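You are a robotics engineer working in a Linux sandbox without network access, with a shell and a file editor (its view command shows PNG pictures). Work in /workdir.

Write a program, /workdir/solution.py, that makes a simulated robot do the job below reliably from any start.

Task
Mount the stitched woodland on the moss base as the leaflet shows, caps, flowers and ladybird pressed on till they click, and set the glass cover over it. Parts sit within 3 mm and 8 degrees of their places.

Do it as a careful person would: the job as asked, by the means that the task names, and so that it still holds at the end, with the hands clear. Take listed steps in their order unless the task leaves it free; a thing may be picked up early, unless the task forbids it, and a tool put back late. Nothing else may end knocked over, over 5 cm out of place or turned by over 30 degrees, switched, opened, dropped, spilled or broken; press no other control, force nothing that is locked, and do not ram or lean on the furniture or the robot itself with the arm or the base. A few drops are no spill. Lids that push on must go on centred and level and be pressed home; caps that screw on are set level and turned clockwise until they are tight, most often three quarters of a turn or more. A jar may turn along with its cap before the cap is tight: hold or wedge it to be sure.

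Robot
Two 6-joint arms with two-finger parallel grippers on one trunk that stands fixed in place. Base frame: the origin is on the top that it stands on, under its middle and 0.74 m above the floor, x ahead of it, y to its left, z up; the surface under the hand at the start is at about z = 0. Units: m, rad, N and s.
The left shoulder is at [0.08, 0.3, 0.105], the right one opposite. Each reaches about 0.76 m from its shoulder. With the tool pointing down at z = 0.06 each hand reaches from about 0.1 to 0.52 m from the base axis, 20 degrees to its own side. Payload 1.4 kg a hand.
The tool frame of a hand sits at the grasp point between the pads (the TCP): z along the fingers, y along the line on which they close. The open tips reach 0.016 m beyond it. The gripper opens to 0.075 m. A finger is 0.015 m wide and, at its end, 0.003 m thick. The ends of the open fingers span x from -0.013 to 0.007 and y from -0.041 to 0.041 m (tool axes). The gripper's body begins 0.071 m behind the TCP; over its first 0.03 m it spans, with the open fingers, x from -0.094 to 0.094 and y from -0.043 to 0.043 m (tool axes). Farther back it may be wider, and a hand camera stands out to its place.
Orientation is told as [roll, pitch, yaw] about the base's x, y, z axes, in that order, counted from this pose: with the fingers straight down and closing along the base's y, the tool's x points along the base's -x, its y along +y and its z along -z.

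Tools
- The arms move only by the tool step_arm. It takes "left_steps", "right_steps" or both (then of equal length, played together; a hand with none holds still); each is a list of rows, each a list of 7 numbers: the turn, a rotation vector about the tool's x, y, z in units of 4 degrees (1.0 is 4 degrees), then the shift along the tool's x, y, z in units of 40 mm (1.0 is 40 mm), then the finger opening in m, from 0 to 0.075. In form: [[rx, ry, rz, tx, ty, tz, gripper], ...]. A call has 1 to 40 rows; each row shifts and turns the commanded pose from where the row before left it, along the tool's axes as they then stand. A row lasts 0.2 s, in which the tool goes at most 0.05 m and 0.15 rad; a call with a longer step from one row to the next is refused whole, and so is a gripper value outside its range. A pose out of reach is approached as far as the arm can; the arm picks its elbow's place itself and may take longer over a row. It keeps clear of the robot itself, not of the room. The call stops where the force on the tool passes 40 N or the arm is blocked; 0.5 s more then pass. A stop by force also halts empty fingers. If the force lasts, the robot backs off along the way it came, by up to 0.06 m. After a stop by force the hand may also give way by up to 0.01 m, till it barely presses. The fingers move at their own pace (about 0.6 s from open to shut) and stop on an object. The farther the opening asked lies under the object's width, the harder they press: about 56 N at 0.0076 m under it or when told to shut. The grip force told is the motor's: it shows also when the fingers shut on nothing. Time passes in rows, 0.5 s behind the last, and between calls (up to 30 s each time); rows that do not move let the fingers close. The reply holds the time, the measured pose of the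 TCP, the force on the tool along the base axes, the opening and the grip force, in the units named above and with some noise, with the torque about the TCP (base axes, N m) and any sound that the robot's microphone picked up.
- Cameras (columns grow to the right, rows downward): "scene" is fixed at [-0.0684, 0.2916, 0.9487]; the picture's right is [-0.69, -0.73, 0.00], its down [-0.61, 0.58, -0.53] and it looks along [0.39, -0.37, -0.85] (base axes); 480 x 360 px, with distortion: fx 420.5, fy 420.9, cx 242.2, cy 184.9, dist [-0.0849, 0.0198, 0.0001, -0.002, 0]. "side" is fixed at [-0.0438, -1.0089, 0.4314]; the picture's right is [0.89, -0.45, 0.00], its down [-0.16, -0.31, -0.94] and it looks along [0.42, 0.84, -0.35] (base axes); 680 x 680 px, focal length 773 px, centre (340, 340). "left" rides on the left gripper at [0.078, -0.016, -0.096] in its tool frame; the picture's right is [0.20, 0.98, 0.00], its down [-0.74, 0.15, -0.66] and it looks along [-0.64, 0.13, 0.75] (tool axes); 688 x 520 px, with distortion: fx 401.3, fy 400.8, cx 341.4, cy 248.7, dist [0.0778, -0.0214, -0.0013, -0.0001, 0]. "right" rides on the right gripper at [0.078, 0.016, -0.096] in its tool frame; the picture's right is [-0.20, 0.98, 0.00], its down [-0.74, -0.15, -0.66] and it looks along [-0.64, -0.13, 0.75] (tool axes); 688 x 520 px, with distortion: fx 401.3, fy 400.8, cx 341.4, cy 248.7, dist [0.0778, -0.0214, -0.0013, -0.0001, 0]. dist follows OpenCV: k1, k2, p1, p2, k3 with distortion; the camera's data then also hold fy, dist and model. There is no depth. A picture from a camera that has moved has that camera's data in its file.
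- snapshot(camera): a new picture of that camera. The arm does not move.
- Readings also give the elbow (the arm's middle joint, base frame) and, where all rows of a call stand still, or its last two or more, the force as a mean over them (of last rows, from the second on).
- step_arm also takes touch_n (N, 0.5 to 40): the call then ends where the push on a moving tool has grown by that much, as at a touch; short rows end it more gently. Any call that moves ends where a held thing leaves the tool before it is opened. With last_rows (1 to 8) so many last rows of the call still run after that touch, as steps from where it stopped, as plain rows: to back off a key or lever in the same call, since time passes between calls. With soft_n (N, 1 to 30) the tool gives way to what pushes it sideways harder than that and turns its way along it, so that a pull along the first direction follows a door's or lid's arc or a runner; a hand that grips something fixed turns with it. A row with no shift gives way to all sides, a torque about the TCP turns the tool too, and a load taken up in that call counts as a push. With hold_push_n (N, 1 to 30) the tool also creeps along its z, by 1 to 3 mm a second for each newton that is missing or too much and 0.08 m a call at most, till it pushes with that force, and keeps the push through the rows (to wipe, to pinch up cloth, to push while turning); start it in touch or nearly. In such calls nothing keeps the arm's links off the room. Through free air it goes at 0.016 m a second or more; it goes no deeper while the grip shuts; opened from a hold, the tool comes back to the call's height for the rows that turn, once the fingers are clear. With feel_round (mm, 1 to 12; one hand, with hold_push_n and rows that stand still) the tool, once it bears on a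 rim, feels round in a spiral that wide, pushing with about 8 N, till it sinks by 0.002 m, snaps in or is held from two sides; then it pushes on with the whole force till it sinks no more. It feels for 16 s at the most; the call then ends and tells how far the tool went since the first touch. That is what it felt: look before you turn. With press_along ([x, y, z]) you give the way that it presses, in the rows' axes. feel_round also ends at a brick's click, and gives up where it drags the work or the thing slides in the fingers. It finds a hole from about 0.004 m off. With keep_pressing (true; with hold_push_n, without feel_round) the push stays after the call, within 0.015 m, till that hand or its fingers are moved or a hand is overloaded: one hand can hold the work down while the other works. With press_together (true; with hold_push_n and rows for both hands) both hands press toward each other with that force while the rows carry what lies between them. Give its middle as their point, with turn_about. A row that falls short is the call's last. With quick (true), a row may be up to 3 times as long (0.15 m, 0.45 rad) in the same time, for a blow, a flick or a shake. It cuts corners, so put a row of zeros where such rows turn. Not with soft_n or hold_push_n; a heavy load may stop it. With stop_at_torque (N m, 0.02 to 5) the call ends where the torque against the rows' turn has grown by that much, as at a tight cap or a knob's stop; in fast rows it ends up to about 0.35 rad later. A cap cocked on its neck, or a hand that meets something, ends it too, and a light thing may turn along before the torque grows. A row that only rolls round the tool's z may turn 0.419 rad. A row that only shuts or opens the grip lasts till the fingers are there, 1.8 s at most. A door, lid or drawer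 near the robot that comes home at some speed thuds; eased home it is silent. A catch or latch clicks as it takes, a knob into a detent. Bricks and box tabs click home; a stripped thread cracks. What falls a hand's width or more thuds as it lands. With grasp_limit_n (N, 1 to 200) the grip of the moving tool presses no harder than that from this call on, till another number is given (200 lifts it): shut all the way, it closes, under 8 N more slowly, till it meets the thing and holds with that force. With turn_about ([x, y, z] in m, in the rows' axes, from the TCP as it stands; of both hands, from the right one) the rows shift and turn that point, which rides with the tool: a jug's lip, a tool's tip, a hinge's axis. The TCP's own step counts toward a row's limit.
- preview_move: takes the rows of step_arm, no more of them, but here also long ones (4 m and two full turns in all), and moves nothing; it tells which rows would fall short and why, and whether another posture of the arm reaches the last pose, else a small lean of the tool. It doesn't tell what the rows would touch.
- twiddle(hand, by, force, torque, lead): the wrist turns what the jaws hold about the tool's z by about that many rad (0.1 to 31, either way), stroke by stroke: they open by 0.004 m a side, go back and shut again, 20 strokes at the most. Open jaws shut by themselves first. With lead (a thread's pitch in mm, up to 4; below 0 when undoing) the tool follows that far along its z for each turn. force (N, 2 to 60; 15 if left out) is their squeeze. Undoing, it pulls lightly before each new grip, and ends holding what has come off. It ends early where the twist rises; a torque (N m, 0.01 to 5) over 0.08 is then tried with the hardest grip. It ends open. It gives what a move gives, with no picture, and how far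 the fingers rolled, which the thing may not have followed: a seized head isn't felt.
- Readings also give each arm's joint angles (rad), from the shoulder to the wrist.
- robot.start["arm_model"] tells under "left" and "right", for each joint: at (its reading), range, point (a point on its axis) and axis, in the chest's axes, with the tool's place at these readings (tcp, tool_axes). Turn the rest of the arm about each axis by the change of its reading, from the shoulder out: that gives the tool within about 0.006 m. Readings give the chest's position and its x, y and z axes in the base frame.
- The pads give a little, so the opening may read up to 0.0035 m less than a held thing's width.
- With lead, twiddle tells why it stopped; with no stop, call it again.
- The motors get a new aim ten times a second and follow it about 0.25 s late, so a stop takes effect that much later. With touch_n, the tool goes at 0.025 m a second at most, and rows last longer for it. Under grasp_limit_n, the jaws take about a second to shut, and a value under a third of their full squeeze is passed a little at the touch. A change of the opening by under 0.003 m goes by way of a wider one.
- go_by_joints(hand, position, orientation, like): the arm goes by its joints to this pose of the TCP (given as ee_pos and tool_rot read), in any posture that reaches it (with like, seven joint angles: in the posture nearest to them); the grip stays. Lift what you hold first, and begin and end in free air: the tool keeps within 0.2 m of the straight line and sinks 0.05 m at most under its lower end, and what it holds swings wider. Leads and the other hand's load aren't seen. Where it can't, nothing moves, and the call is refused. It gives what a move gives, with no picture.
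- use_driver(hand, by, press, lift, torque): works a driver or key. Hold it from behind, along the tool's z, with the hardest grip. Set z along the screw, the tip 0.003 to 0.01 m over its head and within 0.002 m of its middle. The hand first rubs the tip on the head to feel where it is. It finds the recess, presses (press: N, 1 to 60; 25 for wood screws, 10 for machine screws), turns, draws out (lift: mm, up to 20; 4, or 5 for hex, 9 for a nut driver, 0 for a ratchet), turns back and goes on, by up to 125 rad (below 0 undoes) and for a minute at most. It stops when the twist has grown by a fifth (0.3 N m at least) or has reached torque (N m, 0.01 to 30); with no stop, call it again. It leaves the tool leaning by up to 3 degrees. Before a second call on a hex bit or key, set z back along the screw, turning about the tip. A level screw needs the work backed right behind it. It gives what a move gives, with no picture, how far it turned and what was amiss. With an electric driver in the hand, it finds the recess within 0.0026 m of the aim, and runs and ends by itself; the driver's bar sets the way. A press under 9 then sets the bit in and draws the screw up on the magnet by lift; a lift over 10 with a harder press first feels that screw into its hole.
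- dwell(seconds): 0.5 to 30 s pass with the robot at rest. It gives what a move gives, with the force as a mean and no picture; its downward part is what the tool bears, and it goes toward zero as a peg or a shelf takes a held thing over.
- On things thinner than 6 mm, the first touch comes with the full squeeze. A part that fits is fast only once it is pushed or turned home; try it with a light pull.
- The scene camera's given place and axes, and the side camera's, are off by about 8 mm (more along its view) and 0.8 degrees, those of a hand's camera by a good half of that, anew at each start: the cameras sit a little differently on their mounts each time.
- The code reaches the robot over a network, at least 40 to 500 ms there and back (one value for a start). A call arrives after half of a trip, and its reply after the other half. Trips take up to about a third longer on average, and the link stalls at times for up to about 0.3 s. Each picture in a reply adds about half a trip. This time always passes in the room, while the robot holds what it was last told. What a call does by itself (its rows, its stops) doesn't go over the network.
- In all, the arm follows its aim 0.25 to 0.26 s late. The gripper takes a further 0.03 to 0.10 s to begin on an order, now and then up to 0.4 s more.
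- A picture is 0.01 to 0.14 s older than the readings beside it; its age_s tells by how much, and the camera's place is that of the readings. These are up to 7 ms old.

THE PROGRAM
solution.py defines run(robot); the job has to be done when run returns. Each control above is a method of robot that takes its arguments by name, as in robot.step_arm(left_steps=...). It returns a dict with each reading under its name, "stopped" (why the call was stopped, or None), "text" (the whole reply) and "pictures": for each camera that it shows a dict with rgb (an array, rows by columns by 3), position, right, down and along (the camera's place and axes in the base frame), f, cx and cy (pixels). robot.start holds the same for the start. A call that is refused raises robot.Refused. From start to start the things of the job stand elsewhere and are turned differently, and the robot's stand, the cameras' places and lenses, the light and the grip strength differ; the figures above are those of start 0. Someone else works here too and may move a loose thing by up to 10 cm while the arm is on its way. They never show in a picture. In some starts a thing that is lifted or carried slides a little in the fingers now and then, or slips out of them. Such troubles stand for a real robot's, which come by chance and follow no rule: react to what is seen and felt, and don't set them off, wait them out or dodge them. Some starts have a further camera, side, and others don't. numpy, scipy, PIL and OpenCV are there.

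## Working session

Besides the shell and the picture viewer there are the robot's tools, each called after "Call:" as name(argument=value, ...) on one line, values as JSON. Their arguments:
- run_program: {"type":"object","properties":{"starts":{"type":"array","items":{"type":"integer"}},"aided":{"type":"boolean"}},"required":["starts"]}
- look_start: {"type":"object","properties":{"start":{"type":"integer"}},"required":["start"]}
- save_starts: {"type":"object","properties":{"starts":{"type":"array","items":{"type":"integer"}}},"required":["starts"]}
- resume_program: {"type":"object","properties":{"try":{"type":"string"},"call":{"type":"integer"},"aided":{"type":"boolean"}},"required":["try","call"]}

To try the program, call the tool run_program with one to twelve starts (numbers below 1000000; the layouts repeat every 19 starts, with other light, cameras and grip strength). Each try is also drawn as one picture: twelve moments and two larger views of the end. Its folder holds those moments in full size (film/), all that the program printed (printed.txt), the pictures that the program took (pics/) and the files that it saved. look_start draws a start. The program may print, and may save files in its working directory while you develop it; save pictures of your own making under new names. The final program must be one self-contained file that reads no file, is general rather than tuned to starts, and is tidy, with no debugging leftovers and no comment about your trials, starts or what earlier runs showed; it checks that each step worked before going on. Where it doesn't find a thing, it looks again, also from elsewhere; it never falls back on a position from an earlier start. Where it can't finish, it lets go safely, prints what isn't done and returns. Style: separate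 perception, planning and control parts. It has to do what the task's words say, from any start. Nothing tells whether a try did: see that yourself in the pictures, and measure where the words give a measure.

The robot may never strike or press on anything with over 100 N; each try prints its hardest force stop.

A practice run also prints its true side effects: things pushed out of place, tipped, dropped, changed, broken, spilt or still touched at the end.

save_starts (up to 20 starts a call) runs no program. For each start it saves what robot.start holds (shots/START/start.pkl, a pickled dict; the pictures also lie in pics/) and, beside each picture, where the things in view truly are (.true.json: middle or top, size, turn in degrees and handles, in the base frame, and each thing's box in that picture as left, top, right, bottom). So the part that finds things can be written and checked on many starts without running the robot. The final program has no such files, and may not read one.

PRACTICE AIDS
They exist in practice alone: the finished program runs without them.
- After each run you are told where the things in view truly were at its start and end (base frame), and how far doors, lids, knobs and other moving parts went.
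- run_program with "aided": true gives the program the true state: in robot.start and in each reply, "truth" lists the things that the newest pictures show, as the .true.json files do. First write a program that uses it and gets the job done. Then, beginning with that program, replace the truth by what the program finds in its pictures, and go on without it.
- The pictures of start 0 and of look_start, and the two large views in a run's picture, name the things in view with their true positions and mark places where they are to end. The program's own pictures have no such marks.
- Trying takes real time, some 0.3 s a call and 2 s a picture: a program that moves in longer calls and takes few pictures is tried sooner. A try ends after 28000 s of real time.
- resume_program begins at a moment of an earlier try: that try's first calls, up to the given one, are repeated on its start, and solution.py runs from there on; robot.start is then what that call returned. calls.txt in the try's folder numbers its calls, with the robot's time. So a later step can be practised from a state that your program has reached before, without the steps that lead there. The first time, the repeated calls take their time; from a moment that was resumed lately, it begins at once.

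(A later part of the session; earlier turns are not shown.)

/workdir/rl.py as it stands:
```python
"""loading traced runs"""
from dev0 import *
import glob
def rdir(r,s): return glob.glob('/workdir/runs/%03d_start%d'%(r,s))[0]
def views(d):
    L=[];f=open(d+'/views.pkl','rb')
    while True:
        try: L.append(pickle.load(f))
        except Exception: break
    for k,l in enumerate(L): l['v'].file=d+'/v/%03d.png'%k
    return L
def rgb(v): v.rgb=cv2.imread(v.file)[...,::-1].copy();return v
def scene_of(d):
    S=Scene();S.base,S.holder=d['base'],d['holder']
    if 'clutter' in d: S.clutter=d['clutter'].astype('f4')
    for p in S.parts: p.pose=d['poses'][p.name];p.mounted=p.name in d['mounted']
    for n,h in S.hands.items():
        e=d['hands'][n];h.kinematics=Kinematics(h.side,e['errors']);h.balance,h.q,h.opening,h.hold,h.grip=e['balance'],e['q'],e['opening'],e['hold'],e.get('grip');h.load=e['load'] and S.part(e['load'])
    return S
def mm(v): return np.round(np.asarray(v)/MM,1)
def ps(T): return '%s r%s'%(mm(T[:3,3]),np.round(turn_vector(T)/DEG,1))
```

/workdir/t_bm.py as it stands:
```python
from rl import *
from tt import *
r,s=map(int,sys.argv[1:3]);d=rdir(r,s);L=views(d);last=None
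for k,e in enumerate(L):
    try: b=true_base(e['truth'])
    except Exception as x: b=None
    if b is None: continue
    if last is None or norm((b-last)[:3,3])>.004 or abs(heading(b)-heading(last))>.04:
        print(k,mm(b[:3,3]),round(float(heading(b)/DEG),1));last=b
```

```bash
cd /workdir && cat sb.py tl.sh mv.py | cut -c1-250; grep -n "short fern" runs/019_start21/trace.txt | head -30 | cut -c1-200
```

```text
"""sb.py run starts: one line per setback"""
import sys,re,glob
r=int(sys.argv[1])
for d in sorted(glob.glob('runs/%03d_start*'%r),key=lambda d:int(d.split('start')[1])):
    s=d.split('start')[1]
    if sys.argv[2:] and s not in sys.argv[2:]: continue
    k=0;xs=[];part='';out=[]
    for l in open(d+'/trace.txt'):
        m=re.search(r'look \w+ #(\d+)',l)
        if m: k=m.group(1)
        m=re.search(r' plan (.*?) cost',l)
        if m: part=m.group(1)
        m=re.search(r' X (\w+)',l)
        if m: xs.append(m.group(1))
        if 'PRINT Setback' in l:
            t=l.split('Setback: ')[1].replace('the ','').replace(part,'~').replace(' is not where it was',' LOST').replace('moss ','').replace(' hand','').replace('stopped in row','stop')[:34].strip()
            if 'not been found' in t or 'cover LOST' in t or (part=='cover' and '~ LOST' in t) or (out and out[-1].endswith(t) and 'can bring' in t): xs=[];continue
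            out.append('%s#%s %s[%s] %s'%(l.split()[0],k,part,xs[0] if xs else '',t));xs=[]
    print(s,'|',' | '.join(out[:int(__import__('os').environ.get('N',7))]))
#!/bin/bash
# tl.sh run start from to [exclude]
awk -v a=$3 -v b=$4 '$1>=a && $1<=b' runs/$(printf %03d $1)_start$2/trace.txt | grep -vE " base \[| X (mount|pick|recover|set_down|try_seat)|settle|> (recover|try_seat|let_go|lower|close_on)|${5:-zzz}" | cut -c1-5,19-${W:-150} | sed 's/  */ /g;s/\[ /
"""mv.py run s:k s:k ... : full small pictures from several starts; env SEG, N, C"""
from rl import *
from ov import PAL
E=os.environ.get;r=int(sys.argv[1]);T=[];N=int(E('N',300));Ls={}
for a in sys.argv[2:]:
    s,k=map(int,a.split(':'));d=rdir(r,s);L=Ls.setdefault(s,None) or views(d);Ls[s]=L;v=rgb(L[k]['v']);v.balance=pickle.load(open(d+'/cache.pkl','rb'))['hands'][v.hand]['balance'];ims=[]
    for im in [v.rgb]+([PAL[v.labels].repeat(2,0).repeat(2,1)] if E('SEG') else []):
        if E('H'): h=int(E('H'));im=im[max(175-h,0):max(175-h,0)+2*h,344-h:344+h]
        ims.append(cv2.resize(np.ascontiguousarray(im[...,::-1]),(N,N*im.shape[0]//im.shape[1]),interpolation=cv2.INTER_AREA))
    cv2.putText(ims[0],a+' '+v.hand[0],(3,14),0,.5,(0,255,255));T.append(np.vstack(ims))
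C=int(E('C',5));T+=[T[0]*0]*(-len(T)%C if len(T)>C else 0)
cv2.imwrite('/workdir/v/a.png',np.vstack([np.hstack(T[i:i+C]) for i in range(0,len(T),C)]))
430: 269  579.8    56  plan short fern cost 19.8 right 20/17/70 pick takers
431: 269  579.8    56  > pick ('right', 'short fern', '[441.9 -32.7   6.9] r[85.5 44.5 38.5]')
434: 272  589.1    56   confirm short fern 0.59 [ 2.4 -0.3 -0.6] r[-0.  -0.1 -1.4]
439: 274  592.8    56   > close_on ('right', 'short fern', '20/17/70')
445: 278  597.9    58  plan short fern cost 11.5 right 20/24/67 takers
453: 284  618.0    58   > close_on ('left', 'short fern', '5/4/180')
462: 292  626.7    59  plan short fern cost 6.3 left 5/4/-175 takers
470: 299  652.6    61   > close_on ('right', 'short fern', '5/61/-20')
479: 306  659.5    62  plan short fern cost 1.7 right 5/60/-18 
480: 306  659.5    62  > mount ('right', 'short fern')
504: 320  694.7    63   seated True short fern 0.57 [-0.  0.  0.] r[0. 0. 0.] T [-14.    9.7   4.5] tilt 35
509: 321  694.7    63    seated True short fern 0.02 [-0.   0.3  0.6] r[-0.4 -0.   0. ] T [-14.    9.7   4.5] tilt 35
```

```bash
cd /workdir && W=190 ./tl.sh 19 21 292 322; echo; grep -n "tall fern" runs/019_start26/trace.txt | tail -5 | cut -c1-200;  grep -n "short fern" runs/019_start37/trace.txt | tail -5 | cut -c1-200
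```

```text
 292 look right #97
 292 measure_load 0.41/0.41 hold [2.1 0.3 0.7] r[-2. -5.3 -0.3] T [66.7 -90.7 132.5] tilt 97
 292 plan short fern cost 6.3 left 5/4/-175 takers
 292 > hand_over left
 294 travel left [-0.42 0.52 1.52 -0.84 -1.25 -1.1 ] miss [-1.7 -1.2 1.1]
 296 travel right [-0.08 0.21 2.01 -1.08 1.32 1.29] miss [-0. -2.9 0.6]
 297 look right #98
 298 look left #99
 298 measure_load 0.28/0.41 hold [2.1 0.3 0.7] r[-2. -5.3 -0.3] T tilt 79
 299 glide miss [-0.3 -1.3 -1.2] F[-4.6 -0.8 -0.9] w22.0 
 301 = F[-2.6 -2.2 0.3] w4.3
 302 relax 
 304 glide miss [1.3 -0.4 -0.2] F[5. -2. 0.3] w12.7 
 305 look right #100
 306 look left #101
 306 measure_load 0.31/0.31 hold [-4.1 -0.4 0. ] r[1.2 -2.3 0.1] T tilt 81
 306 plan short fern cost 1.7 right 5/60/-18 
 306 > mount ('right', 'short fern')
 307 travel left [0.8 -0.3 1.35 1.3 0. 0. ] miss [2.1 0.2 -0.3]
 309 travel right [0.57 0.45 1.29 1.37 0.27 -1. ] miss [1.6 -0.4 3.4]
 310 look right #102
 310 glance_at_base off [-3.5 2.6 28.8] 
 310 measure_load 0.51/0.51 hold [-2.9 -0.5 0.2] r[0.9 0.6 0.4] off [0.7 2.3 28.3] T [6.1 1.9 36.5] tilt 4
 311 glide miss [-0.9 -0.7 -0.2] F[3. 2.4 0.8] w4.3 off [0.6 -0.4 15.8]
 312 look right #103
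 312 glance_at_base off [0.3 0.6 16.4] T [7.1 -0.1 24.5] tilt 2
 312 measure_load 0.61/0.61 hold [-4. -0.9 0.3] r[1.5 1.2 1.4] off [-0. 1.2 16.8] T [7.1 -0.1 24.5] tilt 2
 314 dip 13.8 F[-1.3 -0.6 0.8] w4.3 off [-0.5 -1.3 5.8]
 315 press 13 F[0.4 -0.1 16.5] w4.3 off [0.6 -1.7 4.9] 
 316 look right #104
 316 glance_at_base off [-0.6 -0.9 4.6] T [6.1 -1.1 11.5] tilt 3
 317 press 23 F[0.5 -0.8 25.9] w4.3 off [2.9 -3.8 -1.1] 
 317 = True
 318 relax off [-0.6 0.6 4.6]
 320 glide miss [1. 0.4 0.6] F[-1.7 0.9 -1.8] w23.2 
 320 seated True short fern 0.57 [-0. 0. 0.] r[0. 0. 0.] T [-14. 9.7 4.5] tilt 35
 321 look right #105
 321 glance_at_base 
 321 > check_seated 
 321 seated True short fern 0.02 [-0. 0.3 0.6] r[-0.4 -0. 0. ] T [-14. 9.7 4.5] tilt 35
 321 plan short stem cost 1.9 left 13/37/0 pick 
 321 > pick ('left', 'short stem', '[334.9 112.9 -0.1] r[-0.1 -0.1 -9. ]')

437: 284  708.5    56   > close_on ('right', 'tall fern', '5/48/-20')
446: 290  714.9    57  plan tall fern cost 1.6 right 5/47/-20 
447: 290  714.9    57  > mount ('right', 'tall fern')
471: 304  753.0    58   seated True tall fern 0.77 [-0. -0. -0.] r[0. 0. 0.] 
476: 305  753.0    58    seated True tall fern 0.03 [0.  0.3 0. ] r[-0.4  0.   0.1] 
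598: 412  938.5    84   > close_on ('right', 'short fern', '5/49/-50')
607: 419  945.6    85  plan short fern cost 4.7 right 5/48/-50 
608: 419  945.6    85  > mount ('right', 'short fern')
633: 437  986.6    87   seated True short fern 0.47 [-0.  0.  0.] r[0. 0. 0.] T [-36.4   1.6  -8.5] tilt 73
638: 438  986.6    87    seated True short fern 0.27 [-0.  -0.4 -2.2] r[ 0.5 -0.1 -0. ] T [-36.4   1.6  -8.5] tilt 73
```

```bash
cd /workdir && W=190 ./tl.sh 19 26 268 305 "look|travel|relax"; echo; W=190 ./tl.sh 19 37 400 438 "look|travel|relax"; SEG=1 N=330 C=3 python3 mv.py 19 21:105 26:102 37:133 2>&1 | tail -1; grep -h "look" runs/019_start26/trace.txt | awk '$1==305'; grep -h "look" runs/019_start37/trace.txt | awk '$1==438'
```

```text
 270 confirm tall fern 0.78 [-0.2 0.7 0.3] r[0.1 -0.1 0.6]
 271 glide miss [-2.6 -3.3 10.1] F[1.5 -0.5 4.4] w30.7 
 275 reach_round d [-1.3 -2.4 3.6] 0.63
 276 = F[-2.8 1. 0. ] w19.4
 277 glide miss [0.7 -1.3 -0. ] F[-8.2 1. -1.7] w19.4 
 278 measure_load 0.55/0.55 hold [1.8 0.7 2.7] r[-0.4 -1.1 0.1] T tilt 93
 278 plan tall fern cost 6.4 left 20/16/81 takers
 278 > hand_over left
 283 measure_load 0.61/0.61 hold [2.1 -0.2 2.6] r[-0.5 -0.1 0.5] T tilt 88
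 284 glide miss [-0.9 -0.2 0.5] F[-4.9 -2.1 -1.5] w22.1 
 285 = F[-3.5 -2. -0.2] w4.3
 288 glide miss [0.8 -0.5 -0.9] F[3.7 -2.3 2.6] w28.3 
 290 measure_load 0.58/0.58 hold [-0.4 0.3 -1.3] r[1.5 -0.3 -0.9] T tilt 88
 290 plan tall fern cost 1.6 right 5/47/-20 
 290 > mount ('right', 'tall fern')
 293 glance_at_base off [-0.2 5.1 31. ] 
 293 measure_load 0.72/0.72 hold [0.1 0. -1.3] r[0.9 -1. -1. ] off [-0.4 5. 30.8] T [5.2 5.4 37.5] tilt 2
 294 glide miss [0.8 -0.9 -1.3] F[5.2 3. 0.6] w4.3 off [0.6 1. 14.7]
 295 glance_at_base off [-0.1 1.4 14.8] T [4.8 1.5 20.5] tilt 2
 295 measure_load 0.78/0.78 hold [-0.3 -0.1 -1.3] r[0.8 0. -0.9] off [0.5 1.4 15. ] T [4.8 1.5 20.5] tilt 2
 298 dip 11.7 F[-1.9 -0.6 1.6] w4.3 off [1.3 -0.9 5.6]
 299 press 13 F[-0.2 0.7 16.7] w4.3 off [2.4 -1.1 3.7] 
 300 glance_at_base off [0.3 -0.7 5.7] T [3.7 0.6 11.5] tilt 4
 301 press 23 F[-0.9 -1.9 23.5] w4.3 off [2.8 -2.2 0.7] 
 301 = True
 304 glide miss [-0.5 1. -2.4] F[-4.8 -2.5 -2.5] w23.3 
 304 seated True tall fern 0.77 [-0. -0. -0.] r[0. 0. 0.] 
 305 glance_at_base 
 305 > check_seated 
 305 seated True tall fern 0.03 [0. 0.3 0. ] r[-0.4 0. 0.1] 
 305 plan short fern cost 14.8 left 29/37/-90 pick takers
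 305 > pick ('left', 'short fern', '[211.3 279.1 4. ] r[86.2 -31.7 -22.3]')

 400 = F[0.6 1.7 0.8] w19.0
 403 glide miss [0.5 0.7 -0.4] F[2.5 -0.8 -3.2] w13.1 
 405 measure_load 0.42/0.42 hold [4. 0.2 -2. ] r[-0.9 5.7 0.8] T tilt 107
 405 plan short fern cost 9.5 left 20/10/84 takers
 405 > hand_over left
 411 measure_load 0.46/0.46 hold [3. 1.6 -1.9] r[-1. 3.6 -0.3] T tilt 77
 412 glide miss [-1.4 -0.9 0. ] F[-1.8 -1. -1.3] w21.1 
 414 = F[-2.3 -2.5 -0.4] w4.6
 417 glide miss [1.1 -0.5 -1.9] F[-1.4 -0.6 -3. ] w27.8 
 419 measure_load 0.53/0.53 hold [-1.2 0.8 0.7] r[0.8 0.3 -0.2] T tilt 75
 419 plan short fern cost 4.7 right 5/48/-50 
 419 > mount ('right', 'short fern')
 422 glance_at_base off [-1. -2.3 28.2] 
 422 measure_load 0.49/0.49 hold [-2.1 0.7 0.7] r[1.7 -1. -0.4] off [-2.7 -1.6 28.8] T [0.7 -0.4 29.5] tilt 2
 423 glide miss [-0.3 0.5 -0.2] F[-5.9 -6.5 -2.2] w4.2 off [-0.8 0.1 15.8]
 424 glance_at_base off [-0.6 -0.1 16.8] T [1.9 1.5 17.5] tilt 2
 424 measure_load 0.46/0.46 hold [-2.2 0.8 0.8] r[2.5 -0.1 -0. ] off [0.1 0. 16.9] T [1.9 1.5 17.5] tilt 2
 431 dip 13.8 F[-4.8 -5.4 1.6] w4.3 off [1.4 -1.3 10.9]
 432 press 13 F[-1.4 -1.8 13.6] w4.3 off [2.7 -4.4 5.8] 
 433 NOMATCH
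 433 glance_at_base off [3.1 -4.1 5.8] T [4. 2.2 11.5] tilt 3
 434 !! step_arm stopped in row 7 (right hand): the arm was blocked; the commanded pose is now the measured one right joints allow a turn about the tool's z of: [0.349, -1.39
 434 press 23 F[-2.6 -3.5 2.1] w4.3 off [1.6 -0.3 10. ] 
 434 = True
 437 glide miss [-2.5 -2.9 -11.5] F[4.7 6. 1. ] w23.2 
 437 seated True short fern 0.47 [-0. 0. 0.] r[0. 0. 0.] T [-36.4 1.6 -8.5] tilt 73
 438 glance_at_base 
 438 > check_seated 
 438 seated True short fern 0.27 [-0. -0.4 -2.2] r[0.5 -0.1 -0. ] T [-36.4 1.6 -8.5] tilt 73
 438 plan short stem cost 1.9 left 13/37/0 pick 
 438 > pick ('left', 'short stem', '[169. 472.5 0.5] r[-0.4 0. -12.6]')
 305  753.0    58   look right #101
 438  986.6    87   look right #131
```

```bash
cd /workdir && cat src/45_calibration.py | sed -n 150,213p; SEG=1 N=330 C=4 python3 mv.py 19 22:42 22:51 36:43 34:118
```

```text
        self.matches = np.zeros((0, 8))

    def add(self, view, near):
        """Takes in a view, and the sockets in it of the base, which is near the point."""
        self.views.append(view)
        found = find_sockets(view, near) if view.contains(view.project(near)) else None
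        if found:
            self.base = found[0]
            self.sockets.append((view, *found[1:]))

    def sightings(self, hand):
        return sum(view.hand == hand for view, _, _ in self.sockets)

    def finish(self, tip_views):
        """Fits the errors to the sockets and finger tips, and then to all spots that views share."""
        self.tips = [(view, find_finger_tips(view)) for view in tip_views]
        self.solve(50)
        self.solve(1.5)
        self.matches = match_features(self.views)
        self.solve(4)
        self.solve(1.2)

    def camera_pose(self, view):
        return self.arms[view.hand].tool(view.q) @ self.arms[view.hand].mount

    def solve(self, tolerance):
        """Refits; misses over the tolerance (pixels) count less."""
        hands = np.array([view.hand for view in self.views])
        q = np.array([view.q for view in self.views])
        torques = gravity_torques(q)
        a, b = self.matches[:, 0].astype(int), self.matches[:, 4].astype(int)
        base_before = self.base

        def unpack(x):
            arms = {hand: Kinematics(SIDES[hand], errors)
                    for hand, errors in zip(SIDES, np.split(x[3:], 2))}
            return arms, base_before @ shift([x[0] / 100, x[1] / 100, 0]) @ turn_z(x[2] / 20)

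        def misses(x):
            arms, base = unpack(x)
            poses = np.zeros((len(q), 4, 4))
            for hand, arm in arms.items():
                own = hands == hand
                poses[own] = arm.tool(q[own], torques[own]) @ arm.mount
            sockets = [view.project(apply(base, SOCKETS[seen]), poses[self.views.index(view)])
                       - pixels for view, seen, pixels in self.sockets]
            tips = [view.project(finger_tips(view.opening), arms[view.hand].mount) - pixels
                    for view, pixels in self.tips]
            gaps, _ = ray_gaps(
                poses[a, :3, 3], np.einsum("nij,nj->ni", poses[a, :3, :3], self.matches[:, 1:4]),
                poses[b, :3, 3], np.einsum("nij,nj->ni", poses[b, :3, :3], self.matches[:, 5:]))
            return np.concatenate(sockets).ravel(), np.ravel(tips), gaps * self.views[0].focal[0]

        def residuals(x):
            sockets, tips, gaps = misses(x)
            return np.r_[soften(np.r_[sockets, gaps], tolerance), 4 * soften(tips, tolerance), x]

        x = least_squares(residuals, np.r_[0, 0, 0, self.arms["left"].errors,
                                           self.arms["right"].errors], rounds=12)
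        self.arms, self.base = unpack(x)
        for view in self.views:
            view.pose = self.camera_pose(view)
```

View /workdir/v/a.png

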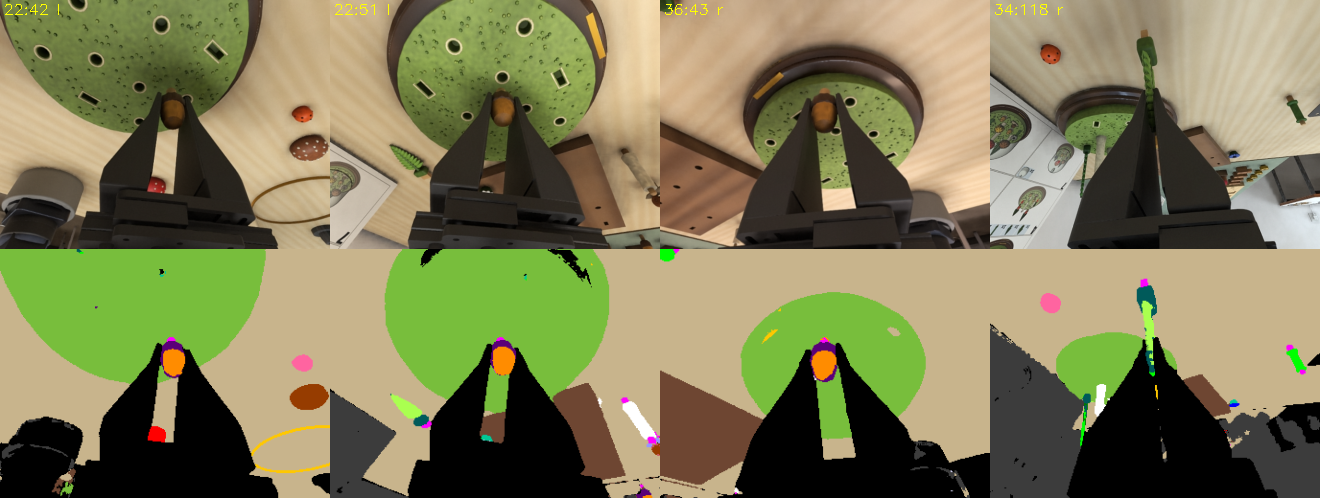

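```bash
cd /workdir && sed -n 1,140p src/45_calibration.py; awk '$1>=92 && $1<=110' runs/019_start22/trace.txt | cut -c1-5,19-150; python3 t_bm.py 19 22;python3 t_bm.py 19 36; python3 t_bm.py 19 34
```

```text
# =============================================================================================
# Perception: landmarks, and the calibration of the arms from them
# =============================================================================================

FINGER_TIP = np.array([5.0, 1.7, 13.5]) * MM


def finger_tips(opening):
    """Where the two finger tips that the camera sees are, in the tool's frame."""
    return (FINGER_TIP + Y * opening / 2) * np.array([[1, 1, 1], [1, -1, 1]])


def find_finger_tips(view):
    """Pixels of the tips of the dark fingers, which point up in the picture."""
    grey = view.rgb.mean(-1).astype(np.float32)
    tips = view.project(finger_tips(view.opening), CAMERA_MOUNT[SIDES[view.hand]])
    for tip in tips:
        for size, darkness in ((120, 0.3), (30, 0.5)):
            patch = cv2.resize(cv2.getRectSubPix(grey, (size, size), tuple(tip)), None,
                               fx=4, fy=4, interpolation=cv2.INTER_CUBIC)
            dark, light = np.percentile(patch, 3), np.median(patch[:2 * size])
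            mask = patch <= dark + darkness * (light - dark)
            _, labels, stats, _ = cv2.connectedComponentsWithStats(mask.astype(np.uint8))
            rows, columns = np.nonzero(labels == 1 + np.argmax(stats[1:, cv2.CC_STAT_AREA]))
            tip += (np.array([columns[:1600].mean(), rows[:1600].mean()]) + 0.5) / 4 - size / 2
    return tips


def nudged(pose, change):
    """The pose after a small shift (mm) and turn (degrees) along its own axes."""
    step = turn(change[3:] * DEG)
    step[:3, 3] = change[:3] * MM
    return pose @ step


def resect(view, points, pixels, doubt):
    """The camera pose near the view's own from which the points appear at the pixels."""
    def residuals(change):
        miss = view.project(points, nudged(view.pose, change)) - pixels
        return np.r_[soften(miss.ravel() / 0.2, doubt), change / doubt * [1, 1, 1, 4, 4, 4]]

    return nudged(view.pose, least_squares(residuals, np.zeros(6), rounds=20))


@lru_cache
def rim_template(slot):
    """The light rim of a round socket or of a slot, as seen from above."""
    x, y, _ = np.moveaxis(square_grid(12, 0.25), -1, 0)
    away = np.hypot(x, y) - 5.5
    if slot:
        away = np.minimum(np.hypot(np.maximum(abs(x) - 8.3, 0), abs(y) - 4.4),
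                          np.hypot(x + 8.3, np.maximum(abs(y) - 4.4, 0)))
    return np.exp(-away ** 2).astype(np.float32)


def match_socket_pattern(spots):
    """Turn and shift, as complex numbers, that lay the sockets on the spots, or None."""
    spots, sockets = spots[:, 0] + 1j * spots[:, 1], SOCKETS[:, 0] + 1j * SOCKETS[:, 1]
    i, j = np.nonzero(~np.eye(len(spots), dtype=bool))
    a, b = np.triu_indices(len(sockets), 1)
    gain = (spots[i] - spots[j])[:, None] / (sockets[a] - sockets[b])
    offset = spots[i, None] - gain * sockets[a]
    likely = abs(np.log(abs(gain))) < 0.2
    if not likely.any():
        return None
    gain, offset = gain[likely], offset[likely]
    miss = abs((gain[:, None] * sockets + offset[:, None])[..., None] - spots).min(-1)
    score = np.maximum(1 - (miss / (6 * MM)) ** 2, 0).sum(-1)
    best = np.argmax(score)
    return (gain[best], offset[best]) if score[best] > 5.3 else None


def find_sockets(view, near):
    """Finds the empty base: its rough pose, and which sockets show at which pixels; or None."""
    grid = square_grid(0.15, MM) + [near[0], near[1], BASE_HEIGHT]
    green = sample(view.rgb[..., 1], view.project(grid))
    dark = green < 0.5 * np.percentile(green[110:190, 110:190], 70)
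    _, _, stats, middles = cv2.connectedComponentsWithStats(dark.astype(np.uint8), connectivity=4)
    holes = (stats[:, cv2.CC_STAT_AREA] > 30) & (stats[:, 2:4].max(1) < 22)
    match = match_socket_pattern(middles[holes][:30] * MM + grid[0, 0, :2])
    if match is None:
        return None
    gain, offset = match
    base = shift([offset.real, offset.imag, BASE_HEIGHT]) @ turn_z(np.angle(gain))
    pixels = view.project(apply(base, SOCKETS * abs(gain)))
    seen = np.ones(len(SOCKETS), bool)
    pale = view.rgb[..., 0].astype(np.float32) + view.rgb[..., 2]
    for search in (5 * MM, 3 * MM, 2 * MM):
        pose = resect(view, apply(base, SOCKETS[seen]), pixels[seen], 15.0)
        for k, socket in enumerate(SOCKETS):
            window = view.project(apply(base, socket + square_grid(12 * MM + search, MM / 4)), pose)
            patch = sample(pale, window)
            score, move = best_match(np.maximum(patch - np.median(patch), 0),
                                     rim_template(k >= FIRST_SLOT))
            seen[k] = score > 0.7 and view.contains(window).all()
            pixels[k] = view.project(apply(base, socket + np.r_[move, 0] * MM / 4), pose)
    return (base, np.flatnonzero(seen), pixels[seen]) if seen.sum() >= 5 else None


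def find_features(view):
    """Distinct spots of a picture outside the fingers: their bearings and descriptions."""
    grey = cv2.cvtColor(view.rgb, cv2.COLOR_RGB2GRAY)
    free = cv2.erode(np.uint8(view.labels != ROBOT), np.ones((9, 9))).repeat(2, 0).repeat(2, 1)
    spots, descriptions = cv2.SIFT_create(500, contrastThreshold=0.03).detectAndCompute(grey, free)
    if not spots:
        return np.zeros((0, 3)), np.zeros((0, 128), np.float32)
    return view.bearings(np.array([spot.pt for spot in spots]) - 0.25), unit(np.sqrt(descriptions))


def ray_gaps(eyes_a, rays_a, eyes_b, rays_b):
    """For pairs of rays: the angle by which they miss each other, and where they come closest."""
    across = np.cross(rays_a, rays_b)
    sine = np.maximum(norm(across, axis=-1), 1e-6)
    between = eyes_b - eyes_a
    along_a = np.sum(np.cross(between, rays_b) * across, -1) / sine ** 2
    along_b = np.sum(np.cross(between, rays_a) * across, -1) / sine ** 2
    gap = np.sum(between * across, -1) / sine
    return gap / np.maximum(np.hypot(along_a, along_b), 0.1), eyes_a + rays_a * along_a[:, None]


def match_features(views):
    """Rows of (view a, bearing in a, view b, bearing in b) for spots that two views share."""
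    features = [find_features(view) for view in views]
    rows = [np.zeros((0, 8))]
    for a, b in itertools.combinations(range(len(views)), 2):
        (bearings_a, words_a), (bearings_b, words_b) = features[a], features[b]
        if min(len(words_a), len(words_b)) < 2:
            continue
        unlike = 1 - words_a @ words_b.T
        first, second = np.partition(unlike, 1, axis=1)[:, :2].T
        in_a, in_b = bearings_a, bearings_b[unlike.argmin(1)]
        rays_a, rays_b = in_a @ views[a].pose[:3, :3].T, in_b @ views[b].pose[:3, :3].T
        gap, point = ray_gaps(views[a].eye, rays_a, views[b].eye, rays_b)
        good = np.flatnonzero((first < 0.6 * second) & (first < 0.08) & (abs(gap) < 0.025)
                              & (abs(point[:, 2] - 0.1) < 0.14)
                              & (angle_between(rays_a, rays_b) > 0.1))
        if len(good) >= 3:
            good = good[::1 + len(good) // 12]
            rows.append(np.c_[np.full(len(good), a), in_a[good], np.full(len(good), b), in_b[good]])
    return np.concatenate(rows)
  92   travel left [-1.15 -0.01  2.04  1.05 -0.04 -0.82] miss [ 1.4 -0.   0.6]
  93   look left #40
  93   confirm inner acorn 0.84 [ 1.6 -1.7 -0.1] r[-0.  -0.1  0.6]
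  94   glide miss [-0.4  0.6  0.5] F[ 0.8 -0.4  1.2] w37.1  
  94   reach_round d [0. 0. 0.] 0.84
  94   > close_on ('left', 'inner acorn', '19/20/0')
  94    settle miss [-0.4  0.6  0.5]
  95    = F[-0.3 -0.6  2.3] w17.9
  96   glide miss [ 0.4  1.  -0.5] F[-0.2  0.5 -2.6] w17.9  
  97   look left #41
  97   measure_load 0.71/0.71 hold [-1.6  0.9  0.5] r[ 0.1  0.1 -0. ]  T [ -10.9 -132.6    4. ] tilt 1
  97  plan inner acorn cost 0.7 left 19/20/0 
  97  > mount ('left', 'inner acorn')
  98   travel left [-1.01  0.35  1.58  1.16 -0.04  1.56] miss [-0.4 -2.9 -0.4]
  98   > try_seat [0. 0.]
  99    look left #42
  99    base [15.5  2.6 -0.9] r[ -0.   -0.4 -88.4]
  99    glance_at_base off [ 43.6 -13.2  26.3] 
  99    X try_seat BaseMoved the moss base is not where it was
  99   X mount BaseMoved the moss base is not where it was
  99  PRINT Setback: the moss base is not where it was.
  99  > recover the moss base is not where it was
 102   travel left [ 0.8  -0.3   1.35  1.3   0.    0.  ] miss [ 1.   0.6 -1. ]
 103   travel right [-0.8  -0.3   1.35  1.3  -0.   -0.  ] miss [-1.8 -1.2  4.4]
 103   > seek_base 
 104    travel right [-0.07  0.07  1.95  1.28  0.94  1.38] miss [ 0.2 -0.4  0.2]
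 105    look right #43
 105    base [ 0.3 -3.2 -3.4] r[-0.1  0.5 -0.3]
 105  plan inner acorn cost 1.0 left 19/20/0 
 105  > mount ('left', 'inner acorn')
 106   travel right [-0.8  -0.3   1.35  1.3  -0.   -0.  ] miss [ 1.8 -0.  -0.2]
 107   travel left [-0.72  0.49  1.39  1.21 -0.03 -1.58] miss [0.7 1.2 1.8]
 107   > try_seat [0. 0.]
 108    look left #44
 108    base [1.  1.  0.5] r[-0.2 -0.2 -0.4]
 108    glance_at_base off [-2.2 -2.6 28.1] T [70.8 66.7 28. ] tilt 1
 108    X try_seat BaseMoved the moss base is not where it was
 108   X mount BaseMoved the moss base is not where it was
 108  PRINT Setback: the moss base is not where it was.
 108  > recover the moss base is not where it was
 110   travel left [ 0.8  -0.3   1.35  1.3   0.    0.  ] miss [1.9 1.2 4.7]
0 [317.  -8.  34.] -87.4
40 [290.  49.  34.] -86.4
186 [290.  42.  34.] -87.4
0 [306. -52.  34.] 88.6
41 [254. -20.  34.] 87.6
0 [304. 152.  34.] -89.4
99 [445. 312.  34.] -120.4
```

```bash
cd /workdir && cat src/52_surroundings.py; awk '$1>=100 && $1<=135' runs/019_start36/trace.txt | grep -E "base|look|NOMATCH" | grep -v " X \|PRINT\|recover" | cut -c1-5,19-150; W=170 ./tl.sh 19 34 300 312
```

```text
# =============================================================================================
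# Perception: the base, the holder and what else stands about
# =============================================================================================

FARTHEST = 0.72                      # the arms stay within this distance ahead


def is_within_reach(points):
    return ((points[:, 0] > -0.1) & (points[:, 0] < FARTHEST)
            & (norm(abs(points) - 0.3 * Y, axis=1) < 0.8))


def material_votes(views, points, material):
    """For each point, in how many views it lies on the material, and in how many on other ground."""
    hits, misses = np.zeros((2,) + points.shape[:-1], np.float32)
    for view in views:
        seen = view.material_at(view.project(points))
        hits += seen == material
        misses += (seen < ROBOT) & (seen != material)
    return hits, misses


def guess_place(views, material, height, radius):
    """The rough middle of the large thing that is of the material; None if it does not show."""
    pitch = 8 * MM
    grid = square_grid(0.9, pitch)[:, 100:200] + Z * height
    hits, misses = material_votes(views, grid, material)
    disc = (norm(square_grid(radius, pitch), axis=-1) <= radius).astype(np.float32)
    score = cv2.filter2D((hits - misses) / (hits + misses + 0.5), -1, disc / disc.sum())
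    return grid.reshape(-1, 3)[score.argmax()] if score.max() > 0.25 else None


def find_holder(views):
    """The pose of the board in which the tall parts stand; None if there is none."""
    near = guess_place(views, HOLDER, HOLDER_HEIGHT, 0.13)
    if near is None:
        return None
    grid = square_grid(0.22, 2 * MM) + near
    inside = np.ones(grid.shape[:2], bool)
    for points in (grid, grid * [1, 1, 0]):
        hits, misses = material_votes(views, points, HOLDER)
        inside &= hits > 4 * misses
    inside = cv2.morphologyEx(inside.astype(np.uint8), cv2.MORPH_OPEN, np.ones((5, 5)))
    _, labels, stats, _ = cv2.connectedComponentsWithStats(inside)
    if len(stats) < 2:
        return None
    points = grid[labels == 1 + stats[1:, cv2.CC_STAT_AREA].argmax()][:, :2]
    middle, size, angle = cv2.minAreaRect((points / MM).astype(np.float32))
    return shift(np.r_[middle, 0] * MM) @ turn_z((angle + 90 * (size[0] > size[1])) * DEG)


def table_cells():
    indices = np.moveaxis(np.indices(CLUTTER_CELLS[:2] + (1,))[..., 0], 0, -1)
    return CLUTTER_CORNER + CLUTTER_PITCH * indices


def unknown_clutter():
    """Heights that things at the back of the table are not expected to pass."""
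    return np.interp(table_cells()[..., 0], [0.46, 0.6, FARTHEST - 0.01, FARTHEST],
                     [0, 0.19, 0.27, 0.45])


def map_clutter(views):
    """Heights up to which each cell of the table may be taken by things that are not of the kit.

    A point is free if the cameras have seen the table or the kit through it.
    """
    cells = table_cells()
    heights = np.zeros(CLUTTER_CELLS[:2])
    x, y = cells[..., 0], cells[..., 1]
    taken = (x > 0.04) & ((x > 0.135) | (abs(y) > 0.435))
    levels = np.r_[0.01:0.06:0.01, 0.06:0.31:0.02]
    for level, above in zip(levels, levels[1:]):
        points = cells[taken] + Z * level
        through, blocked = np.zeros((2, len(points)))
        for view in views:
            seen = view.material_at(view.project(points))
            downward = view.eye[2] - level > 0.25 * norm(points - view.eye, axis=1)
            through += (seen != OTHER) & (seen != ROBOT) & downward
            blocked += seen == OTHER
        taken[taken] = through < 1 + (blocked > 3)
        heights[taken] = above
    by_feet = np.hypot(x - 0.06, abs(y) - 0.3) - 0.05        # nothing tall stands right by an arm
    return np.where(x > FARTHEST, 0.45, np.min([heights, leaflet_slope(heights > 0), by_feet], 0))


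def leaflet_slope(taken):
    """Limits to the heights of cells: what covers much of the table is a leaflet, and leans back."""
    large = cv2.morphologyEx(taken.astype(np.uint8), cv2.MORPH_OPEN, np.ones((13, 1))) > 0
    large &= np.arange(len(taken))[:, None] * CLUTTER_PITCH + CLUTTER_CORNER[0] > 0.42
    limits = np.where(large, 0.01 + 1.5 * CLUTTER_PITCH * np.cumsum(large, 0), 1.0)
    return np.minimum(limits, cv2.erode(limits, np.ones((5, 9))) + 0.04)


MOSS_PITCH = 0.5 * MM


def moss_picture(view, pose, base, half, materials=(OTHER, TABLE, HOLDER, BASE)):
    """The pattern of the moss as seen from straight above, and where nothing hides it."""
    grid = square_grid(half, MOSS_PITCH)
    pixels = view.project(apply(base, grid), pose)
    grey = np.log(sample(view.rgb[..., 1], pixels).astype(np.float32) + 16)
    shown = np.isin(view.material_at(pixels), materials) & (norm(grid, axis=-1) < half)
    shown = cv2.erode(shown.astype(np.float32), np.ones((5, 5)))
    mean = cv2.blur(grey * shown, (15, 15)) / np.maximum(cv2.blur(shown, (15, 15)), 1e-3)
    return (grey - mean) * shown, shown


def learn_moss(calibration):
    """A picture of the empty moss in the base's frame, from the steepest views of it."""
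    base, pictures = calibration.base, []
    for view, seen, pixels in sorted(calibration.sockets,
                                     key=lambda s: -unit(s[0].eye - base[:3, 3])[2])[:12]:
        pose = resect(view, apply(base, SOCKETS[seen]), pixels, 1.0)
        pictures.append(moss_picture(view, pose, base, MOSS_RADIUS))
    grey, shown = (np.array(column, np.float32) for column in zip(*pictures))
    return grey.sum(0) / np.maximum(shown.sum(0), 1)


def match_moss(view, base, moss):
    """The camera's pose according to the moss's pattern, given the base's; None without a match."""
    pose, half = view.pose, 14
    for search in (10, 3):
        grey, shown = moss_picture(view, pose, base, MOSS_RADIUS)
        padded, points, moves = np.pad(moss, search), [], []
        for i, j in itertools.product(range(half + 2, len(moss) - half, 18), repeat=2):
            patch = np.s_[i - half:i + half + 1, j - half:j + half + 1]
            window = np.s_[i - half:i + half + 2 * search + 1, j - half:j + half + 2 * search + 1]
            if shown[patch].mean() > 0.6:
                score, move = best_match(padded[window], grey[patch])
                if score > 0.55:
                    points.append([j - len(moss) // 2, i - len(moss) // 2, 0])
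                    moves.append([*move, 0])
        if len(points) < 8:
            return None
        pixels = view.project(apply(base, np.multiply(points, MOSS_PITCH)), pose)
        points = apply(base, np.add(points, moves) * MOSS_PITCH)
        pose = resect(view, points, pixels, 2.0)
    agreeing = norm(view.project(points, pose) - pixels, axis=1) < 1
    return pose if agreeing.sum() >= 8 and agreeing.mean() > 0.6 else None


def refind_base(view, near, moss):
    """The likeliest rough pose, at any heading, of a base whose middle is near the point."""
    grey = cv2.pyrDown(moss_picture(view, view.pose, shift(near), MOSS_RADIUS + 0.025, BASE)[0])
    disc = norm(square_grid(MOSS_RADIUS, MOSS_PITCH), axis=-1) < MOSS_RADIUS - 5 * MM
    template, matches = cv2.pyrDown(moss * disc), []
    for angle in np.arange(0, 360, 1.5):
        rotation = cv2.getRotationMatrix2D((len(template) // 2,) * 2, -angle, 1)
        score, move = best_match(grey, cv2.warpAffine(template, rotation, template.shape))
        matches.append((score, shift(near + np.r_[move, 0] * 2 * MOSS_PITCH) @ turn_z(angle * DEG)))
    return max(matches, key=lambda match: match[0])[1]


def may_show_base(view, pose):
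    """Whether the view shows hardly any bare table where the moss would be."""
    ring = apply(pose, turn_z(np.arange(36) * np.pi / 18)[:, :3, 0] * (MOSS_RADIUS - 0.01))
    seen = view.material_at(view.project(ring))
    return np.sum(seen < BASE) < 2 + 0.2 * np.sum(seen == BASE)


def locate_base(view, guess, moss):
    """The pose of the base, which is within some 2 cm of the guess; None if it is not there."""
    guess = shift([*guess[:2, 3], BASE_HEIGHT]) @ turn_z(heading(guess))
    camera = match_moss(view, guess, moss)
    if camera is None:
        guess = refind_base(view, guess[:3, 3], moss)
        camera = match_moss(view, guess, moss)
    return None if camera is None else view.pose @ inverse(camera) @ guess


 100   look right #42
 103    look right #43
 103    NOMATCH
 103    glance_at_base off [-0.3  0.8 26.5] 
 107   > seek_base 
 109    look left #44
 109    base [-1.5  7.9 -7.4] r[   0.7    0.1 -150.6]
 112    look right #45
 112    NOMATCH
 112    glance_at_base off [ 1.1  0.4 31.5] 
 115   > seek_base 
 117    look left #46
 117    base [-0.  -1.6  1. ] r[-0.   0.4 -0.5]
 120    look right #47
 120    NOMATCH
 120    glance_at_base off [ 0.3 -0.7 30.7] T [-6.6  5.5 27. ] tilt 0
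 123   > seek_base 
 125    look left #48
 125    NOMATCH
 125    base [-52.1 -23.7   5.7] r[ -1.5   0.  149.6]
 131     look right #49
 134   look left #50
 301 dip 12.9 F[-3.2 1.6 4.9] w4.3 off [0.1 0. 10.9]
 302 press 13 F[0.9 0.1 11.4] w4.3 off [-2.3 -2. 1.2] 
 303 look left #97
 303 glance_at_base off [0.1 -0.7 1.9] T [-1.7 1. 1.5] tilt 3
 304 press 23 F[-1. -0.2 23.9] w4.3 off [-1.4 -2.8 -2.9] 
 304 = True
 305 relax off [-0.8 0.4 2.7]
 307 glide miss [0.7 0.9 0. ] F[-3.9 1.3 -2.3] w23.2 
 307 seated True tall fern 0.75 [0. -0. -0.] r[0. 0. 0.] T [0.3 -0.1 1.5] tilt 0
 308 look left #98
 308 glance_at_base 
 308 > check_seated 
 308 seated True tall fern 0.77 [0.9 0.2 0.5] r[-0.5 1.1 1.3] T [0.3 -0.1 1.5] tilt 0
 308 plan short fern cost inf None None 
 308 > clear_way 
 308 plan short fern cost inf None None 
 308 plan short fern cost inf None None 
 308 plan short fern cost inf None None 
 308 plan short fern cost inf None None 
 308 plan short fern cost inf None None 
 308 plan short fern cost inf None None 
 308 plan_aside short fern cost inf None None 
 308 > slide ('short fern', 'left', array([-96.9, 22.8]))
 310 !! step_arm stopped in row 16 (left hand): the held thing left the tool; the commanded pose is now the measured one left joints allow a turn about th
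 310 X slide Trouble stopped in row 16 (left hand): the held thing left the tool; the commanded pose is now the measured one
 310 X clear_way Trouble stopped in row 16 (left hand): the held thing left the tool; the commanded pose is now the measured one
 310 PRINT Setback: stopped in row 16 (left hand): the held thing left the tool; the commanded pose is now the measured one.
 310 plan short fern cost inf None None 
 310 > clear_way 
 310 plan short fern cost inf None None 
 310 plan short fern cost inf None None 
 310 plan short fern cost inf None None 
 310 plan short fern cost inf None None 
 310 plan short fern cost inf None None 
 310 plan short fern cost inf None None 
 310 plan_aside short fern cost inf None None 
 310 > slide ('short fern', 'left', array([-22.5, -23. ]))
```

```bash
cd /workdir && N=40 python3 sb.py 19 30 31 35 | fold -w 200; W=200 ./tl.sh 19 30 243 256
```

```text
30 | 184#66 short stalk[close_on] left did not get hold of ~. | 249#90 short stalk[try_seat] right fell short of its aim. | 250#90 short stalk[recover] right fell short of its aim. | 251#90 short stal
k[recover] right fell short of its aim. | 252#90 short stalk[recover] right fell short of its aim. | 253#90 short stalk[recover] right fell short of its aim. | 260#91 short stalk[lower] ~ LOST. | 271#
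95 medium stalk[pick] ~ LOST. | 297#105 medium stalk[try_seat] base LOST. | 305#107 medium stalk[try_seat] base LOST. | 324#110 tall stalk[set_down] left did not get hold of ~. | 340#115 tall stalk[tr
y_seat] base LOST. | 349#117 tall stalk[try_seat] base LOST. | 362#119 tall stalk[set_down] ~ LOST. | 414#139 short stalk[try_seat] base LOST. | 422#141 short stalk[try_seat] base LOST. | 430#143 shor
t stalk[try_seat] base LOST. | 451#148 medium stalk[set_down] base LOST. | 540#170 medium stalk[mount] ~ did not go home. | 556#174 medium stalk[set_down] base LOST. | 596#185 tall stalk[set_down] bas
e LOST. | 604#187 tall stalk[try_seat] base LOST. | 612#189 tall stalk[try_seat] base LOST. | 635#194 short stalk[set_down] base LOST. | 643#196 short stalk[try_seat] base LOST. | 669#202 medium stalk
[set_down] base LOST. | 677#204 medium stalk[try_seat] base LOST. | 685#206 medium stalk[try_seat] base LOST. | 701#210 tall stalk[set_down] ~ LOST. | 717#217 tall stalk[try_seat] base LOST. | 726#219
 tall stalk[try_seat] base LOST. | 748#224 medium stalk[set_down] base LOST. | 782#233 tall stalk[try_seat] base LOST. | 790#235 tall stalk[try_seat] base LOST. | 805#238 tall fern[set_down] ~ LOST. |
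 821#246 tall fern[clear_way] no can bring ~ to its place. | 859#262 tall fern[pick] ~ LOST. | 886#274 short fern[pick] left came down on something by ~. | 964#297 tall stem[try_seat] base LOST. | 974
#299 tall stem[try_seat] base LOST.
31 | 179#61 inner acorn[mount] ~ did not go home. | 290#86 snail[set_down] left did not get hold of ~. | 323#95 snail[close_on] left did not get hold of ~. | 358#103 snail[pick] right came down on som
ething by ~. | 419#120 snail[try_seat] stop 1 (left): force on tool passe | 484#137 tall stalk[pick] ~ LOST.
35 | 307#97 tall stalk[hand_over] ~ has slipped in right. | 315#98 tall stalk[set_down] ~ LOST. | 418#124 tall stalk[mount] ~ did not go home. | 426#125 tall stalk[set_down] ~ LOST. | 609#178 short st
em[pick] ~ LOST. | 683#200 tall stem[let_go] stop 1 (right): force on tool pass | 821#235 red cap[pick] right fell short of its aim. | 827#236 red cap[pick] right fell short of its aim. | 832#237 red 
cap[pick] right fell short of its aim. | 836#238 red cap[pick] right fell short of its aim. | 841#239 red cap[pick] right fell short of its aim. | 847#240 red cap[pick] right fell short of its aim. | 
854#241 red cap[pick] right fell short of its aim. | 859#242 red cap[pick] right fell short of its aim. | 863#243 red cap[pick] right fell short of its aim. | 867#244 red cap[pick] right fell short of
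 its aim. | 873#245 red cap[pick] right fell short of its aim. | 879#246 red cap[pick] right fell short of its aim.
 245 !! step_arm None right joints allow a turn about the tool's z of: [1.92, -2.094] | the right forearm leant on something, up to 26 N
 246 !! step_arm None right joints allow a turn about the tool's z of: [1.92, -2.094] | the right forearm leant on something, up to 27 N
 246 dip 94.4 F[-4.8 -12.8 15.8] w15.2 off [-3.2 -0.5 96.1]
 247 !! step_arm stopped in row 13 (right hand): the arm was blocked (forearm on something outside); the commanded pose is now the measured one right joints allow a turn about the tool
 247 press 13 F[0.8 3.4 1.2] w15.2 off [-1.7 -2.3 101.5] 
 248 look right #90
 248 NOMATCH
 248 glance_at_base off [-2. -2.3 102.6] T [-26.4 -56.6 112.5] tilt 61
 249 !! step_arm None right hand out of reach, approached as far as the arm can: row 1 (row 1: joint 4 at its end (1 is at the shoulder); short by 0.014 m and 0.052 rad) | right joints
 249 PRINT Setback: the right hand fell short of its aim.
 250 !! step_arm None right hand out of reach, approached as far as the arm can: row 1 (row 1: joint 4 at its end (1 is at the shoulder); short by 0.015 m and 0.052 rad) | right joints 
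 250 PRINT Setback: the right hand fell short of its aim.
 251 !! step_arm None right hand out of reach, approached as far as the arm can: row 1 (row 1: joint 4 at its end (1 is at the shoulder); short by 0.014 m and 0.052 rad) | right joints 
 251 PRINT Setback: the right hand fell short of its aim.
 252 !! step_arm None right hand out of reach, approached as far as the arm can: row 1 (row 1: joint 4 at its end (1 is at the shoulder); short by 0.014 m and 0.052 rad) | right joints 
 252 PRINT Setback: the right hand fell short of its aim.
 253 !! step_arm None right hand out of reach, approached as far as the arm can: row 1 (row 1: joint 4 at its end (1 is at the shoulder); short by 0.014 m and 0.052 rad) | right joints 
 253 PRINT Setback: the right hand fell short of its aim.
 253 > put_away right
 253 > set_down right
 255 travel right [0.98 0.37 1.7 1.38 -0.07 2. ] miss [-0.6 2.3 0.2]
 256 glide miss [-2.5 -0.9 8.4] F[1. -0.1 9. ] w15.2 
```

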